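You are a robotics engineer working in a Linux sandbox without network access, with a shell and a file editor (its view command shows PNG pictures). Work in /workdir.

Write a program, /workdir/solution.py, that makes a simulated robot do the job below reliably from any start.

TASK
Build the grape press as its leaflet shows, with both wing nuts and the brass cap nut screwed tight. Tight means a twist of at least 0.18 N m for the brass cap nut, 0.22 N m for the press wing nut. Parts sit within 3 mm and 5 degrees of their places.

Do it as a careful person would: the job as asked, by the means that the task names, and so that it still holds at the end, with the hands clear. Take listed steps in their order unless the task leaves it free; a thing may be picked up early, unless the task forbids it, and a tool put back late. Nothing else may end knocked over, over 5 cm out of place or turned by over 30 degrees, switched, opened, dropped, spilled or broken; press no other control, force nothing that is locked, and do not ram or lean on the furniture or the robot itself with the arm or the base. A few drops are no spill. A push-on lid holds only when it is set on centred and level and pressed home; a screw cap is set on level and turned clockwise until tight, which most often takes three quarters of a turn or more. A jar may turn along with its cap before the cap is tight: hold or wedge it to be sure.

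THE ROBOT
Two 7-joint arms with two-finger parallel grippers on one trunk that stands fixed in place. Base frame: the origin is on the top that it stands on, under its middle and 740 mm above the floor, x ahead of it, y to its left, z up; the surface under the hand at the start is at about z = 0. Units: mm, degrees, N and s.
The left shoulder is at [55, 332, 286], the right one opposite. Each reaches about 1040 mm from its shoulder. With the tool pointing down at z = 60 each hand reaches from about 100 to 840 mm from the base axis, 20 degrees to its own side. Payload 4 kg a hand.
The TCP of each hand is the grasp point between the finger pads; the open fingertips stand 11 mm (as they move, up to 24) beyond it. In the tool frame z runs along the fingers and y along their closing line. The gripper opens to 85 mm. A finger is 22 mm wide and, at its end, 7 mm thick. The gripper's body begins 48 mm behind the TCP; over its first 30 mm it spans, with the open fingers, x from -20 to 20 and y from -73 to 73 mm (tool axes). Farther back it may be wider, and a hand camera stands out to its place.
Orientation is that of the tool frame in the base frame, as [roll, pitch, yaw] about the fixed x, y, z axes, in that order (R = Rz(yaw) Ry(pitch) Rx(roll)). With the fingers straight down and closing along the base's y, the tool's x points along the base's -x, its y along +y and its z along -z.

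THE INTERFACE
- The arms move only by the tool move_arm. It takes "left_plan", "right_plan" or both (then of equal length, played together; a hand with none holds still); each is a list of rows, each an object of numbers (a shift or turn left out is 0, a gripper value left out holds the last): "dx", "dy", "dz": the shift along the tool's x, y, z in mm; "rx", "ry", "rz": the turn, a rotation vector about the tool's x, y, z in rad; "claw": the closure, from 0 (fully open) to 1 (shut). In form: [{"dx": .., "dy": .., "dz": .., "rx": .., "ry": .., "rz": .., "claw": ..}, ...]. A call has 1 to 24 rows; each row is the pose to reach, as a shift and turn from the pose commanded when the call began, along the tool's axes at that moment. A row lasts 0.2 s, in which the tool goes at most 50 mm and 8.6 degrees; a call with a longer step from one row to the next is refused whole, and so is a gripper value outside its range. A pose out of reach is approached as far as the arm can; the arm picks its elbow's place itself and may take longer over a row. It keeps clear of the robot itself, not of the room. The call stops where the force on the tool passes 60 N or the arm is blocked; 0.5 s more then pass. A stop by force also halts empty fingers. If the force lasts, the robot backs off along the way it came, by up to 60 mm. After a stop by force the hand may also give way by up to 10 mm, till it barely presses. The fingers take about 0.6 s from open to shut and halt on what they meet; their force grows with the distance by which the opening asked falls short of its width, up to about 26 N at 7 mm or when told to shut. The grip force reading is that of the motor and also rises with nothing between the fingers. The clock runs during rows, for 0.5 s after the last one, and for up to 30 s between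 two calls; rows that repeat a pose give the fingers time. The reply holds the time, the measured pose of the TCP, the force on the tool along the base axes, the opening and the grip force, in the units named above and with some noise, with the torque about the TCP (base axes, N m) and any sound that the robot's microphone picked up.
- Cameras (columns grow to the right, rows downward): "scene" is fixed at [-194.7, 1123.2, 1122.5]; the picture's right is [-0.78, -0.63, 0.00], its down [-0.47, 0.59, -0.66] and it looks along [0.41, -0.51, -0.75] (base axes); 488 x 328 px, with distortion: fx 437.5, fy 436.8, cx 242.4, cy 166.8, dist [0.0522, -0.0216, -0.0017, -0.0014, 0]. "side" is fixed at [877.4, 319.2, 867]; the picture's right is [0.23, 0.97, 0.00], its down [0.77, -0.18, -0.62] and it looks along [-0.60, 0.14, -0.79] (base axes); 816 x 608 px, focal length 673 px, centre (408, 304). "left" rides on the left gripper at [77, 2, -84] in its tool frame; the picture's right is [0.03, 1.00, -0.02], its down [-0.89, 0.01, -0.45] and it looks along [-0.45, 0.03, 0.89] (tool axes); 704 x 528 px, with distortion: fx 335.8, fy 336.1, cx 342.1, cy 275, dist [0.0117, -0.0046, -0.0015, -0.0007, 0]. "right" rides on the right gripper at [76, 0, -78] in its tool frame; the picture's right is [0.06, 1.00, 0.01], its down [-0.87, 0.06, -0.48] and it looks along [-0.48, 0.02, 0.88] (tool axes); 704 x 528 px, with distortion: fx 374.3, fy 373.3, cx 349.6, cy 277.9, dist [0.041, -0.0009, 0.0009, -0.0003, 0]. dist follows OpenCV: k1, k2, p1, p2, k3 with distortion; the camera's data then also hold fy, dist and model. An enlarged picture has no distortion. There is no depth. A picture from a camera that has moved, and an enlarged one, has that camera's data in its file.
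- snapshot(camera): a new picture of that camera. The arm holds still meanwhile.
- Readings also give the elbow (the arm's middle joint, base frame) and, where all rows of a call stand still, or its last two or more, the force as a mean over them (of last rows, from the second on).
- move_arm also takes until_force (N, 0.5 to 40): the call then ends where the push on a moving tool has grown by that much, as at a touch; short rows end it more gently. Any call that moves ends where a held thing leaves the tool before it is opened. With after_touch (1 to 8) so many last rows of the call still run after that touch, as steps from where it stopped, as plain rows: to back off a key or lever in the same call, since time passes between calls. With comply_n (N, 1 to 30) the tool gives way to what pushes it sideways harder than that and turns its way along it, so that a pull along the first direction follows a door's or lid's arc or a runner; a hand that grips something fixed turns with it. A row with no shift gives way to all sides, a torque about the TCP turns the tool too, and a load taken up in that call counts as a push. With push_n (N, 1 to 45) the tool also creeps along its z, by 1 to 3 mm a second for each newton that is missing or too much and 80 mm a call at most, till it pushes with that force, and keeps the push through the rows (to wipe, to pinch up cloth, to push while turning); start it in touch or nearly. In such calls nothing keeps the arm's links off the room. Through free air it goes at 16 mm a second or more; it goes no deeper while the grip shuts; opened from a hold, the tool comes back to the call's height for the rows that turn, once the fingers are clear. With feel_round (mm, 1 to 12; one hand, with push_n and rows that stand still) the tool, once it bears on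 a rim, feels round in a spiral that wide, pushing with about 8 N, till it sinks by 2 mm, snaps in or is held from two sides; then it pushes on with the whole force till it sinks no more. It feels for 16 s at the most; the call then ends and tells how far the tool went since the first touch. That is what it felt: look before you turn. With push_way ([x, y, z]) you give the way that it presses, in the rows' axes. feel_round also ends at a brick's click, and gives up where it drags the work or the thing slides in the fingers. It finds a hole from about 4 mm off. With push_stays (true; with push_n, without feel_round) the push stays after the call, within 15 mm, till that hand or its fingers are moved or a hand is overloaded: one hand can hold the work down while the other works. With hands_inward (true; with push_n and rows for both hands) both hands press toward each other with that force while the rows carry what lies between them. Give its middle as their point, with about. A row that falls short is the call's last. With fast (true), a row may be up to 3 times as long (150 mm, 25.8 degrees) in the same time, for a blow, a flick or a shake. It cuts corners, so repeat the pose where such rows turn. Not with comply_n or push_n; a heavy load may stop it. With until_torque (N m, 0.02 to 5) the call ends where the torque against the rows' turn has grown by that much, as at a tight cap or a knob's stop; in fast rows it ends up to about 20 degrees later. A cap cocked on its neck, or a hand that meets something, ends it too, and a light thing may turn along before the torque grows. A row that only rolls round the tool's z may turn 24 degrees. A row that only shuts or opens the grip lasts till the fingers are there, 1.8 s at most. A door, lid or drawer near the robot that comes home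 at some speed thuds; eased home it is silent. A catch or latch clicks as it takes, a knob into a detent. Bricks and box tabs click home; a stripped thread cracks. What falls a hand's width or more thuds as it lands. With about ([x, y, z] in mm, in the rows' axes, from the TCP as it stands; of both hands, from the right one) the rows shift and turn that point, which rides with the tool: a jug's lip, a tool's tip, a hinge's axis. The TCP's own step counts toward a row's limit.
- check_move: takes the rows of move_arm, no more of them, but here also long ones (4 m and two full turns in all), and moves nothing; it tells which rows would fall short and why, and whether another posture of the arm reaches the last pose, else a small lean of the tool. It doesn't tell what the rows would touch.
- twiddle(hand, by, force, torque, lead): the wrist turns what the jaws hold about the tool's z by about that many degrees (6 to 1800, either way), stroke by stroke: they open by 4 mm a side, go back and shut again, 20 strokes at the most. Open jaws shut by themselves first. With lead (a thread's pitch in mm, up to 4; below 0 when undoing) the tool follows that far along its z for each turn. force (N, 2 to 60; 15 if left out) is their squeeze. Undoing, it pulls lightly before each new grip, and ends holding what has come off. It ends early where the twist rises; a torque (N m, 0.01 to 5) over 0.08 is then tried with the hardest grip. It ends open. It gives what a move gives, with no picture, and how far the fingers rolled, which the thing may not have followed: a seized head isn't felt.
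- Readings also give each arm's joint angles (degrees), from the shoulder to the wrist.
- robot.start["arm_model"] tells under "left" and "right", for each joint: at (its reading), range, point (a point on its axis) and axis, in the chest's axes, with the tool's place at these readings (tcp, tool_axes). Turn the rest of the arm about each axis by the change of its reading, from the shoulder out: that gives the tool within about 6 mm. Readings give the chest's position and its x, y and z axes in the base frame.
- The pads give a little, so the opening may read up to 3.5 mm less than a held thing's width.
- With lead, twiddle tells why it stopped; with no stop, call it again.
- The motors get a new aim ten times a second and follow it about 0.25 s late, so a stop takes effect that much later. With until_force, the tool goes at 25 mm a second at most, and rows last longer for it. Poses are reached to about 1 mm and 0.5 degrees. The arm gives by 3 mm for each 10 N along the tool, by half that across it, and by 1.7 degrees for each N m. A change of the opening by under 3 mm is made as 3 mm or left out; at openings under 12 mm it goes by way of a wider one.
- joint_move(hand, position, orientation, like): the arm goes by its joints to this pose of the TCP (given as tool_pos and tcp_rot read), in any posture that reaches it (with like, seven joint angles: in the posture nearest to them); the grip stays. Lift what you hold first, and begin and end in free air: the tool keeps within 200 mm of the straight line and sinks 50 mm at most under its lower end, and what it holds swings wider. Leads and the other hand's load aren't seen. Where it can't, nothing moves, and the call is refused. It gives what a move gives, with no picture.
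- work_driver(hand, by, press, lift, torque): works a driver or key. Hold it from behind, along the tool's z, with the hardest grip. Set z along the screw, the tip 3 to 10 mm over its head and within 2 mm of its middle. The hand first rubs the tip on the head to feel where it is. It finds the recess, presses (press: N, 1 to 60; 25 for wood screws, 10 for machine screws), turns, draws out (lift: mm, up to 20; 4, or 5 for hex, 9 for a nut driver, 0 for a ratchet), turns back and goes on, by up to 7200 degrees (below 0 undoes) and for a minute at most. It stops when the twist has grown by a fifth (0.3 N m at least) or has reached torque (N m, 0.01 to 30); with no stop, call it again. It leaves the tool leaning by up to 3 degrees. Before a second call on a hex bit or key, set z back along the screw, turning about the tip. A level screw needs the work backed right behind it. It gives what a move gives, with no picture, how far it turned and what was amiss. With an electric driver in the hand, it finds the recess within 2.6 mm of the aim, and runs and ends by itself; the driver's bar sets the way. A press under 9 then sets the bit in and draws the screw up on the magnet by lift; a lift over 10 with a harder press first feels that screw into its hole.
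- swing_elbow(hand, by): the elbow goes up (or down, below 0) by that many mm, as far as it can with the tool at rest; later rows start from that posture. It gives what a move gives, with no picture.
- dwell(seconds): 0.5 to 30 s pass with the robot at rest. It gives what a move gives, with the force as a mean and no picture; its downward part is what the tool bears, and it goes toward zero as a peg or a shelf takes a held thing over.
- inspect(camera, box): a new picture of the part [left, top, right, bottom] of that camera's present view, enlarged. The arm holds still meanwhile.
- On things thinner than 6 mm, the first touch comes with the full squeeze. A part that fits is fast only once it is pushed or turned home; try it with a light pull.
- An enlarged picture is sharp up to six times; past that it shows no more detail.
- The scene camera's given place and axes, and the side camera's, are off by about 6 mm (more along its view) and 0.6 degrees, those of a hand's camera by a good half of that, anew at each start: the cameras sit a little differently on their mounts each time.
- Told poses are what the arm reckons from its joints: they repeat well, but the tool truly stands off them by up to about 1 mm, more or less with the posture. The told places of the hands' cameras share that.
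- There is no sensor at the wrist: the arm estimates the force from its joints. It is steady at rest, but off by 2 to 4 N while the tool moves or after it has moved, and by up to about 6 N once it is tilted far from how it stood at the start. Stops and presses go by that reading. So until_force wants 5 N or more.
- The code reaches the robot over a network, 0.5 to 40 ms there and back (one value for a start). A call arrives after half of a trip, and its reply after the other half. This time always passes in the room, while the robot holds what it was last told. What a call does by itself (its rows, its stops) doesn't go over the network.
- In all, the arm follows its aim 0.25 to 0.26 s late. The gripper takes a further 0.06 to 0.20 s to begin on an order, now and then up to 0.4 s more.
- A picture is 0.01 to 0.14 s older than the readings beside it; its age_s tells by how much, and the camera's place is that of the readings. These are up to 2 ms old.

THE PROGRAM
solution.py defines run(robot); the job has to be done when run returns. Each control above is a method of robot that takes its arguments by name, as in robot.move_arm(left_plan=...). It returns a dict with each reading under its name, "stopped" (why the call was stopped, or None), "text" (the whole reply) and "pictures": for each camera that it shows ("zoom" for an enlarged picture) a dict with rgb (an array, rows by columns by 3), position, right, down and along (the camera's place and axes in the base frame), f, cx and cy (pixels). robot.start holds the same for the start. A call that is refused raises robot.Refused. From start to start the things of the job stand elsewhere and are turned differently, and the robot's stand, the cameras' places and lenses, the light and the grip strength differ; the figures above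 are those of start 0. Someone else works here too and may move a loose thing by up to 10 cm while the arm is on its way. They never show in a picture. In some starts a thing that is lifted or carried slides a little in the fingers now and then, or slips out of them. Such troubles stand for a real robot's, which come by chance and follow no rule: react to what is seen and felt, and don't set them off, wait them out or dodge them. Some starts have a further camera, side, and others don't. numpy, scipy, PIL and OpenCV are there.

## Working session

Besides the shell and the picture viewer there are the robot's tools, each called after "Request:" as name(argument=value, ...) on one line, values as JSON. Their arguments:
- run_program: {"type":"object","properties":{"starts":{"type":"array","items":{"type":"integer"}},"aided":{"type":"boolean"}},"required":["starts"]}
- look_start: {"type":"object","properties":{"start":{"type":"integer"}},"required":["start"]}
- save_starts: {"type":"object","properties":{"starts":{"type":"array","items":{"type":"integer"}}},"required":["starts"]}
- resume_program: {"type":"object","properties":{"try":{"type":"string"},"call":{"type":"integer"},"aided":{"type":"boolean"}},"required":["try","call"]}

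Start 0 reads:
time_s: 0.0
left_tool_pos: [170.3, 662.3, 327.3]
left_tcp_rot: [180.0, 0.0, -180.0]
left_force: [0.0, 0.0, 0.0]
left_torque: [0.0, 0.0, 0.0]
left_grip_width: 85.1
left_gripper_force: 0.1
left_joint angles: [-63.8, 5.7, 9.0, 96.8, -0.9, 77.6, -107.1]
left_elbow: [74.0, 371.1, 704.0]
right_tool_pos: [371.5, 61.2, 245.8]
right_tcp_rot: [-180.0, 0.1, -180.0]
right_force: [0.0, 0.0, 0.0]
right_torque: [0.0, 0.0, 0.0]
right_grip_width: 85.1
right_gripper_force: 0.0
right_joint angles: [51.0, 28.6, -0.6, 79.9, 0.3, 71.4, 128.4]
right_elbow: [191.2, -176.8, 654.9]
chest position: [-0.1, -0.3, 285.7]
chest axes: [[1.0, 0.0, 0.0], [0.0, 1.0, 0.0], [0.0, 0.0, 1.0]]
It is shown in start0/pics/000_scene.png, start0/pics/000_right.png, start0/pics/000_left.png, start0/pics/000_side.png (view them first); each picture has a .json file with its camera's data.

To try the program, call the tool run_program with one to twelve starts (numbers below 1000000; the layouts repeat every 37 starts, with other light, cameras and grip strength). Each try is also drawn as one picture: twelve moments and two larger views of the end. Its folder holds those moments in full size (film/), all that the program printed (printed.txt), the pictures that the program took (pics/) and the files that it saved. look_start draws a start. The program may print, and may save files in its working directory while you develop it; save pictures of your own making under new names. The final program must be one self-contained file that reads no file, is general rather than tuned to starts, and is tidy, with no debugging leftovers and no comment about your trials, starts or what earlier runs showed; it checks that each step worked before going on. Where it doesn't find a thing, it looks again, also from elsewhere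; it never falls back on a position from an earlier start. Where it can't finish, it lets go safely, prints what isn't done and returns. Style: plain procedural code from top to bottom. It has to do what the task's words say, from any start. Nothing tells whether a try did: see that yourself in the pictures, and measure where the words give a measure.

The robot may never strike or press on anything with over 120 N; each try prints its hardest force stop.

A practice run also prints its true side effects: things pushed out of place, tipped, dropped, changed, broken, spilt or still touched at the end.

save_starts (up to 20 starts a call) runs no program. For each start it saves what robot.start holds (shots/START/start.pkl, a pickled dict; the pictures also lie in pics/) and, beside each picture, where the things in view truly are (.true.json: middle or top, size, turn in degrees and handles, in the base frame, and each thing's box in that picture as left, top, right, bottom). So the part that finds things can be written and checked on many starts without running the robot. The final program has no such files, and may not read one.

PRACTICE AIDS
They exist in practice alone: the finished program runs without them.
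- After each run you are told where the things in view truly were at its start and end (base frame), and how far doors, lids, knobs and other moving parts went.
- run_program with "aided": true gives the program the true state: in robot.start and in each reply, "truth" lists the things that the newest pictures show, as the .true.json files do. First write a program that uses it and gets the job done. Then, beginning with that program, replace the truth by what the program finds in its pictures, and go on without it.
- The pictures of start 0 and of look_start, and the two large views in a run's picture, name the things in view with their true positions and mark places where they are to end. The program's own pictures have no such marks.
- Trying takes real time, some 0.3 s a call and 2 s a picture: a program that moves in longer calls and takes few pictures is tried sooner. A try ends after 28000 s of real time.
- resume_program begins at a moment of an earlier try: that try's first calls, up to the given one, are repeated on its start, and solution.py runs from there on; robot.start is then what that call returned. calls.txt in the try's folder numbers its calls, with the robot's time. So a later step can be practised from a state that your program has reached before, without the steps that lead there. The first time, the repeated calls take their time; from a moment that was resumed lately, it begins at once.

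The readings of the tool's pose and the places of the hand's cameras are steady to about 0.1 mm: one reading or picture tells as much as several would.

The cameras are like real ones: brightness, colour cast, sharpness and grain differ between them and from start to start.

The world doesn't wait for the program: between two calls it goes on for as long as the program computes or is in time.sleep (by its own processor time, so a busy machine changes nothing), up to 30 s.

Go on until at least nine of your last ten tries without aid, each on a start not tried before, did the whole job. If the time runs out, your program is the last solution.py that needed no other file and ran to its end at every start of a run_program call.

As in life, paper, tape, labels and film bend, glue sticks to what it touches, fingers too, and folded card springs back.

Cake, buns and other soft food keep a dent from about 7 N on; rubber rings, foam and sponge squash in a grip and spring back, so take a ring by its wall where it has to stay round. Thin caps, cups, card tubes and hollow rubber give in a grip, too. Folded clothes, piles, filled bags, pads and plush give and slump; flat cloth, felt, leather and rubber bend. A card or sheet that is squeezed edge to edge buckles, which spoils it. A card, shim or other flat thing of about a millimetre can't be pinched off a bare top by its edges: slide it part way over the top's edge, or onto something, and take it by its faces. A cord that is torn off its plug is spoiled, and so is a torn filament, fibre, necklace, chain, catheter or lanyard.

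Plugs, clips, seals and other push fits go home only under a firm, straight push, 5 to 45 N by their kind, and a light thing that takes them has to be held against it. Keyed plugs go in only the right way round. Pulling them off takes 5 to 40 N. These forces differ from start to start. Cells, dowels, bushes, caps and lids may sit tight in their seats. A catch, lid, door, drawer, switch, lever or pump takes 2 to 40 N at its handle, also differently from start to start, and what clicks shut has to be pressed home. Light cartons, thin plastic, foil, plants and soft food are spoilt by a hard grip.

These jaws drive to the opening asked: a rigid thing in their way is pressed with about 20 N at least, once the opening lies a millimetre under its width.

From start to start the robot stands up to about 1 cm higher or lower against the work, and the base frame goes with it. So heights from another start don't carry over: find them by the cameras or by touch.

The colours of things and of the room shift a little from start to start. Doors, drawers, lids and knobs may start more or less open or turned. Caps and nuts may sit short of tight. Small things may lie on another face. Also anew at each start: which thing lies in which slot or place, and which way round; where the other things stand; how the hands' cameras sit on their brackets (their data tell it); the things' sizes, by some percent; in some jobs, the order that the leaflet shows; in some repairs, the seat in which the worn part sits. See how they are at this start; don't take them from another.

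```bash
cd /workdir; ls -laR . | head -50; cat start0/pics/*.json
```

```text
.:
total 16
drwxr-xr-x  4 agent agent 4096 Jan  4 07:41 .
drwxr-xr-x 22 root  root  4096 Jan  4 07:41 ..
drwxr-xr-x  2 agent agent 4096 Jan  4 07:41 pics
drwxr-xr-x  3 agent agent 4096 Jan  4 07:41 start0

./pics:
total 8
drwxr-xr-x 2 agent agent 4096 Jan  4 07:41 .
drwxr-xr-x 4 agent agent 4096 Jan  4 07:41 ..

./start0:
total 12
drwxr-xr-x 3 agent agent 4096 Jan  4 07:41 .
drwxr-xr-x 4 agent agent 4096 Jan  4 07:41 ..
drwxr-xr-x 2 agent agent 4096 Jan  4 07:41 pics

./start0/pics:
total 2040
drwxr-xr-x 2 agent agent   4096 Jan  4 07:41 .
drwxr-xr-x 3 agent agent   4096 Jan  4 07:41 ..
-rw-r--r-- 1 agent agent    274 Jan  1  1970 000_left.json
-rw-r--r-- 1 agent agent 457764 Jan  1  1970 000_left.png
-rw-r--r-- 1 agent agent    272 Jan  1  1970 000_right.json
-rw-r--r-- 1 agent agent 527475 Jan  1  1970 000_right.png
-rw-r--r-- 1 agent agent    278 Jan  1  1970 000_scene.json
-rw-r--r-- 1 agent agent 273015 Jan  1  1970 000_scene.png
-rw-r--r-- 1 agent agent    192 Jan  1  1970 000_side.json
-rw-r--r-- 1 agent agent 800299 Jan  1  1970 000_side.png
{"position": [92.4, 665.5, 412.1], "right": [-0.0263, 0.9995, 0.0182], "down": [0.8944, 0.0154, 0.4471], "along": [0.4466, 0.0281, -0.8943], "f": 335.8, "cx": 342.1, "cy": 275.0, "fy": 336.1, "dist": [0.0117, -0.0046, -0.0015, -0.0007, 0], "model": "radial", "age_s": 0.035}{"position": [296.4, 60.9, 323.7], "right": [-0.0594, 0.9981, -0.0128], "down": [0.874, 0.0582, 0.4825], "along": [0.4824, 0.0174, -0.8758], "f": 374.3, "cx": 349.6, "cy": 277.9, "fy": 373.3, "dist": [0.041, -0.0009, 0.0009, -0.0003, 0], "model": "radial", "age_s": 0.032}{"position": [-194.7, 1123.2, 1122.5], "right": [-0.7797, -0.6261, 0.0], "down": [-0.471, 0.5865, -0.6589], "along":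 [0.4126, -0.5138, -0.7522], "f": 437.5, "cx": 242.4, "cy": 166.8, "fy": 436.8, "dist": [0.0522, -0.0216, -0.0017, -0.0014, 0], "model": "radial", "age_s": 0.076}{"position": [877.4, 319.2, 867.0], "right": [0.227, 0.9739, 0.0], "down": [0.767, -0.1788, -0.6163], "along": [-0.6002, 0.1399, -0.7875], "f": 673.3, "cx": 408.0, "cy": 304.0, "age_s": 0.114}
```

View /workdir/start0/pics/000_scene.png

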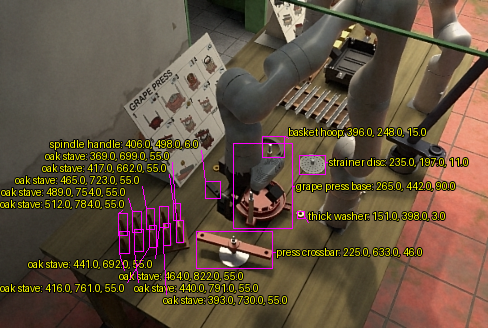

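View /workdir/start0/pics/000_right.png

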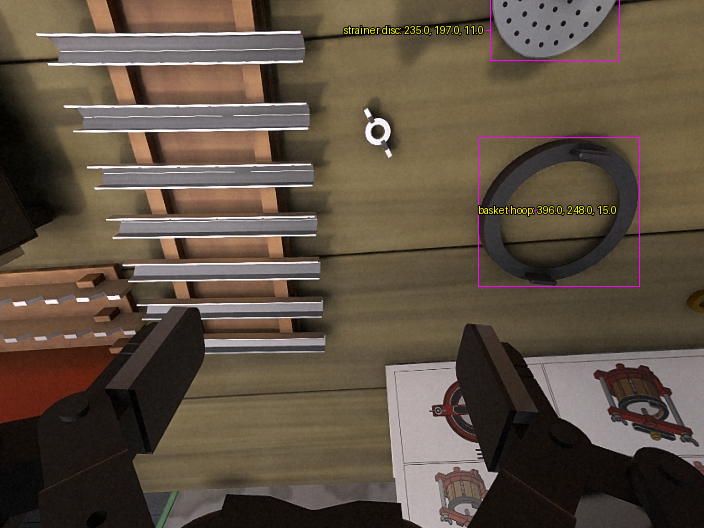

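View /workdir/start0/pics/000_left.png

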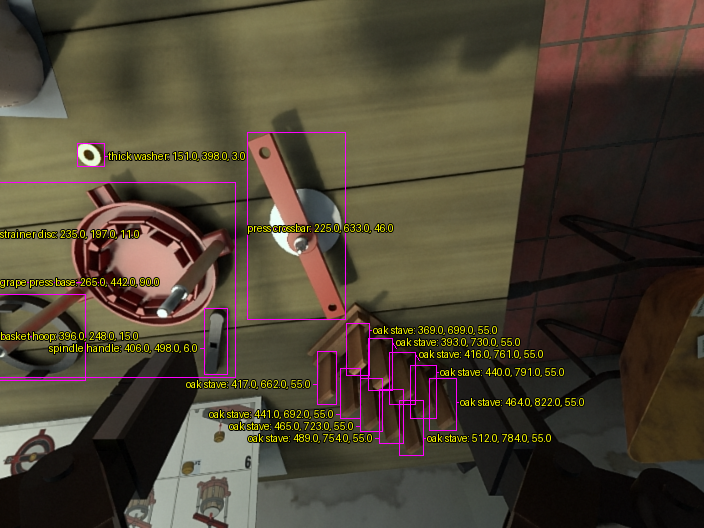

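View /workdir/start0/pics/000_side.png

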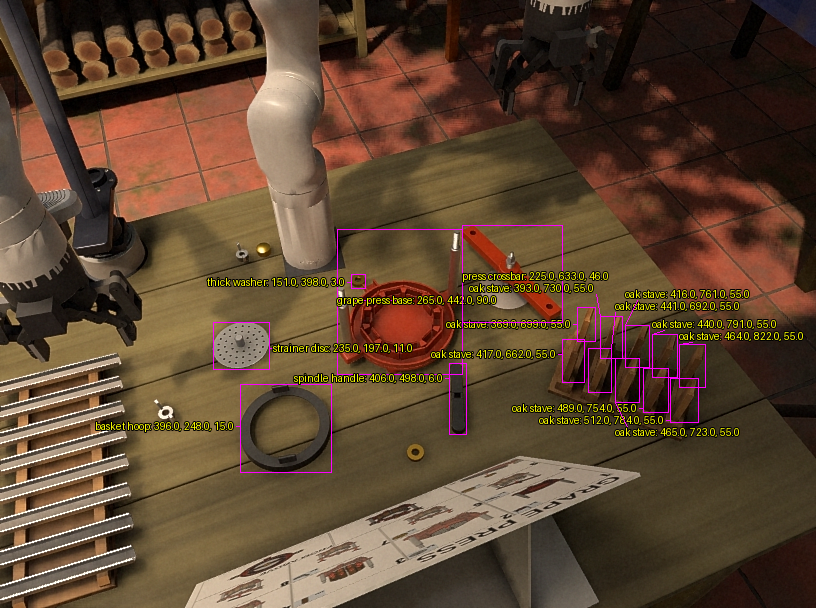

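Request:
save_starts(starts=[0,1,2,3,4,5,6,7,8,9,10,11,12,13,14,15,16,17,18,19])

```text
shots/0: start.pkl, pics/000_scene.true.json, pics/000_right.true.json, pics/000_left.true.json, pics/000_side.true.json
shots/1: start.pkl, pics/000_scene.true.json, pics/000_right.true.json, pics/000_left.true.json, pics/000_side.true.json
shots/2: start.pkl, pics/000_scene.true.json, pics/000_right.true.json, pics/000_left.true.json, pics/000_side.true.json
shots/3: start.pkl, pics/000_scene.true.json, pics/000_right.true.json, pics/000_left.true.json, pics/000_side.true.json
shots/4: start.pkl, pics/000_scene.true.json, pics/000_right.true.json, pics/000_left.true.json, pics/000_side.true.json
shots/5: start.pkl, pics/000_scene.true.json, pics/000_right.true.json, pics/000_left.true.json, pics/000_side.true.json
shots/6: start.pkl, pics/000_scene.true.json, pics/000_right.true.json, pics/000_left.true.json, pics/000_side.true.json
shots/7: start.pkl, pics/000_scene.true.json, pics/000_right.true.json, pics/000_left.true.json, pics/000_side.true.json
shots/8: start.pkl, pics/000_scene.true.json, pics/000_right.true.json, pics/000_left.true.json, pics/000_side.true.json
shots/9: start.pkl, pics/000_scene.true.json, pics/000_right.true.json, pics/000_left.true.json, pics/000_side.true.json
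shots/10: start.pkl, pics/000_scene.true.json, pics/000_right.true.json, pics/000_left.true.json, pics/000_side.true.json
shots/11: start.pkl, pics/000_scene.true.json, pics/000_right.true.json, pics/000_left.true.json, pics/000_side.true.json
shots/12: start.pkl, pics/000_scene.true.json, pics/000_right.true.json, pics/000_left.true.json, pics/000_side.true.json
shots/13: start.pkl, pics/000_scene.true.json, pics/000_right.true.json, pics/000_left.true.json, pics/000_side.true.json
shots/14: start.pkl, pics/000_scene.true.json, pics/000_right.true.json, pics/000_left.true.json, pics/000_side.true.json
shots/15: start.pkl, pics/000_scene.true.json, pics/000_right.true.json, pics/000_left.true.json, pics/000_side.true.json
shots/16: start.pkl, pics/000_scene.true.json, pics/000_right.true.json, pics/000_left.true.json, pics/000_side.true.json
shots/17: start.pkl, pics/000_scene.true.json, pics/000_right.true.json, pics/000_left.true.json, pics/000_side.true.json
shots/18: start.pkl, pics/000_scene.true.json, pics/000_right.true.json, pics/000_left.true.json, pics/000_side.true.json
shots/19: start.pkl, pics/000_scene.true.json, pics/000_right.true.json, pics/000_left.true.json, pics/000_side.true.json
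```

```bash
cd /workdir; ls -R shots | head -40; cat shots/0/pics/*side.true.json; nproc; free -g; python3 -c "import cv2, scipy, numpy; print(cv2.__version__, scipy.__version__, numpy.__version__)"; pip list 2>/dev/null
```

```text
shots:
0
1
10
11
12
13
14
15
16
17
18
19
2
3
4
5
6
7
8
9

shots/0:
pics
start.pkl

shots/0/pics:
000_left.json
000_left.png
000_left.true.json
000_right.json
000_right.png
000_right.true.json
000_scene.json
000_scene.png
000_scene.true.json
000_side.json
000_side.png
000_side.true.json

{"time_s": 0.0, "things": [{"name": "grape press base", "centre": [265.0, 442.0, 90.0], "size": [213.0, 181.0, 181.0], "yaw": -70.0, "tilt": 0, "foot_top_z": [0.0, 180.0], "box": [337, 229, 462, 374]}, {"name": "strainer disc", "centre": [235.0, 197.0, 11.0], "size": [87.0, 87.0, 22.0], "yaw": -69.0, "tilt": 0, "foot_top_z": [0.0, 22.0], "box": [213, 322, 269, 369]}, {"name": "oak stave", "centre": [512.0, 784.0, 55.0], "size": [26.0, 9.0, 93.0], "yaw": -38.0, "tilt": 0, "foot_top_z": [9.0, 102.0], "box": [670, 378, 698, 422]}, {"name": "oak stave", "centre": [489.0, 754.0, 55.0], "size": [26.0, 9.0, 93.0], "yaw": -38.0, "tilt": 0, "foot_top_z": [9.0, 102.0], "box": [643, 368, 668, 412]}, {"name": "oak stave", "centre": [465.0, 723.0, 55.0], "size": [26.0, 9.0, 93.0], "yaw": 143.0, "tilt": 0, "foot_top_z": [9.0, 102.0], "box": [615, 358, 639, 402]}, {"name": "oak stave", "centre": [441.0, 692.0, 55.0], "size": [26.0, 9.0, 93.0], "yaw": -38.0, "tilt": 0, "foot_top_z": [9.0, 102.0], "box": [588, 348, 611, 392]}, {"name": "oak stave", "centre": [417.0, 662.0, 55.0], "size": [26.0, 9.0, 93.0], "yaw": 140.0, "tilt": 0, "foot_top_z": [9.0, 102.0], "box": [562, 339, 584, 382]}, {"name": "oak stave", "centre": [464.0, 822.0, 55.0], "size": [26.0, 9.0, 93.0], "yaw":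 -38.0, "tilt": 0, "foot_top_z": [9.0, 102.0], "box": [679, 344, 705, 387]}, {"name": "oak stave", "centre": [440.0, 791.0, 55.0], "size": [26.0, 9.0, 93.0], "yaw": -38.0, "tilt": 0, "foot_top_z": [9.0, 102.0], "box": [652, 334, 677, 377]}, {"name": "oak stave", "centre": [416.0, 761.0, 55.0], "size": [26.0, 9.0, 93.0], "yaw": -41.0, "tilt": 0, "foot_top_z": [9.0, 102.0], "box": [625, 325, 649, 367]}, {"name": "oak stave", "centre": [393.0, 730.0, 55.0], "size": [26.0, 9.0, 93.0], "yaw": -38.0, "tilt": 0, "foot_top_z": [9.0, 102.0], "box": [600, 316, 622, 358]}, {"name": "oak stave", "centre": [369.0, 699.0, 55.0], "size": [26.0, 9.0, 93.0], "yaw": -38.0, "tilt": 0, "foot_top_z": [9.0, 102.0], "box": [577, 307, 595, 341]}, {"name": "basket hoop", "centre": [396.0, 248.0, 15.0], "size": [129.0, 129.0, 31.0], "yaw": 88.0, "tilt": 0, "foot_top_z": [0.0, 30.0], "box": [240, 384, 331, 472]}, {"name": "press crossbar", "centre": [225.0, 633.0, 46.0], "size": [218.0, 87.0, 93.0], "yaw": 21.0, "tilt": 0, "foot_top_z": [0.0, 93.0], "box": [462, 225, 562, 322]}, {"name": "spindle handle", "centre": [406.0, 498.0, 6.0], "size": [113.0, 20.0, 13.0], "yaw": 167.0, "tilt": 0, "foot_top_z": [0.0, 13.0], "box": [449, 363, 466, 434]}, {"name": "thick washer", "centre": [151.0, 398.0, 3.0], "size": [23.0, 23.0, 7.0], "yaw": -87.0, "tilt": 0, "foot_top_z": [0.0, 7.0], "box": [351, 274, 365, 288]}]}2
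               total        used        free      shared  buff/cache   available
Mem:               3           0           3           0           0           3
Swap:              0           0           0
4.12.0 1.16.1 2.3.5
```

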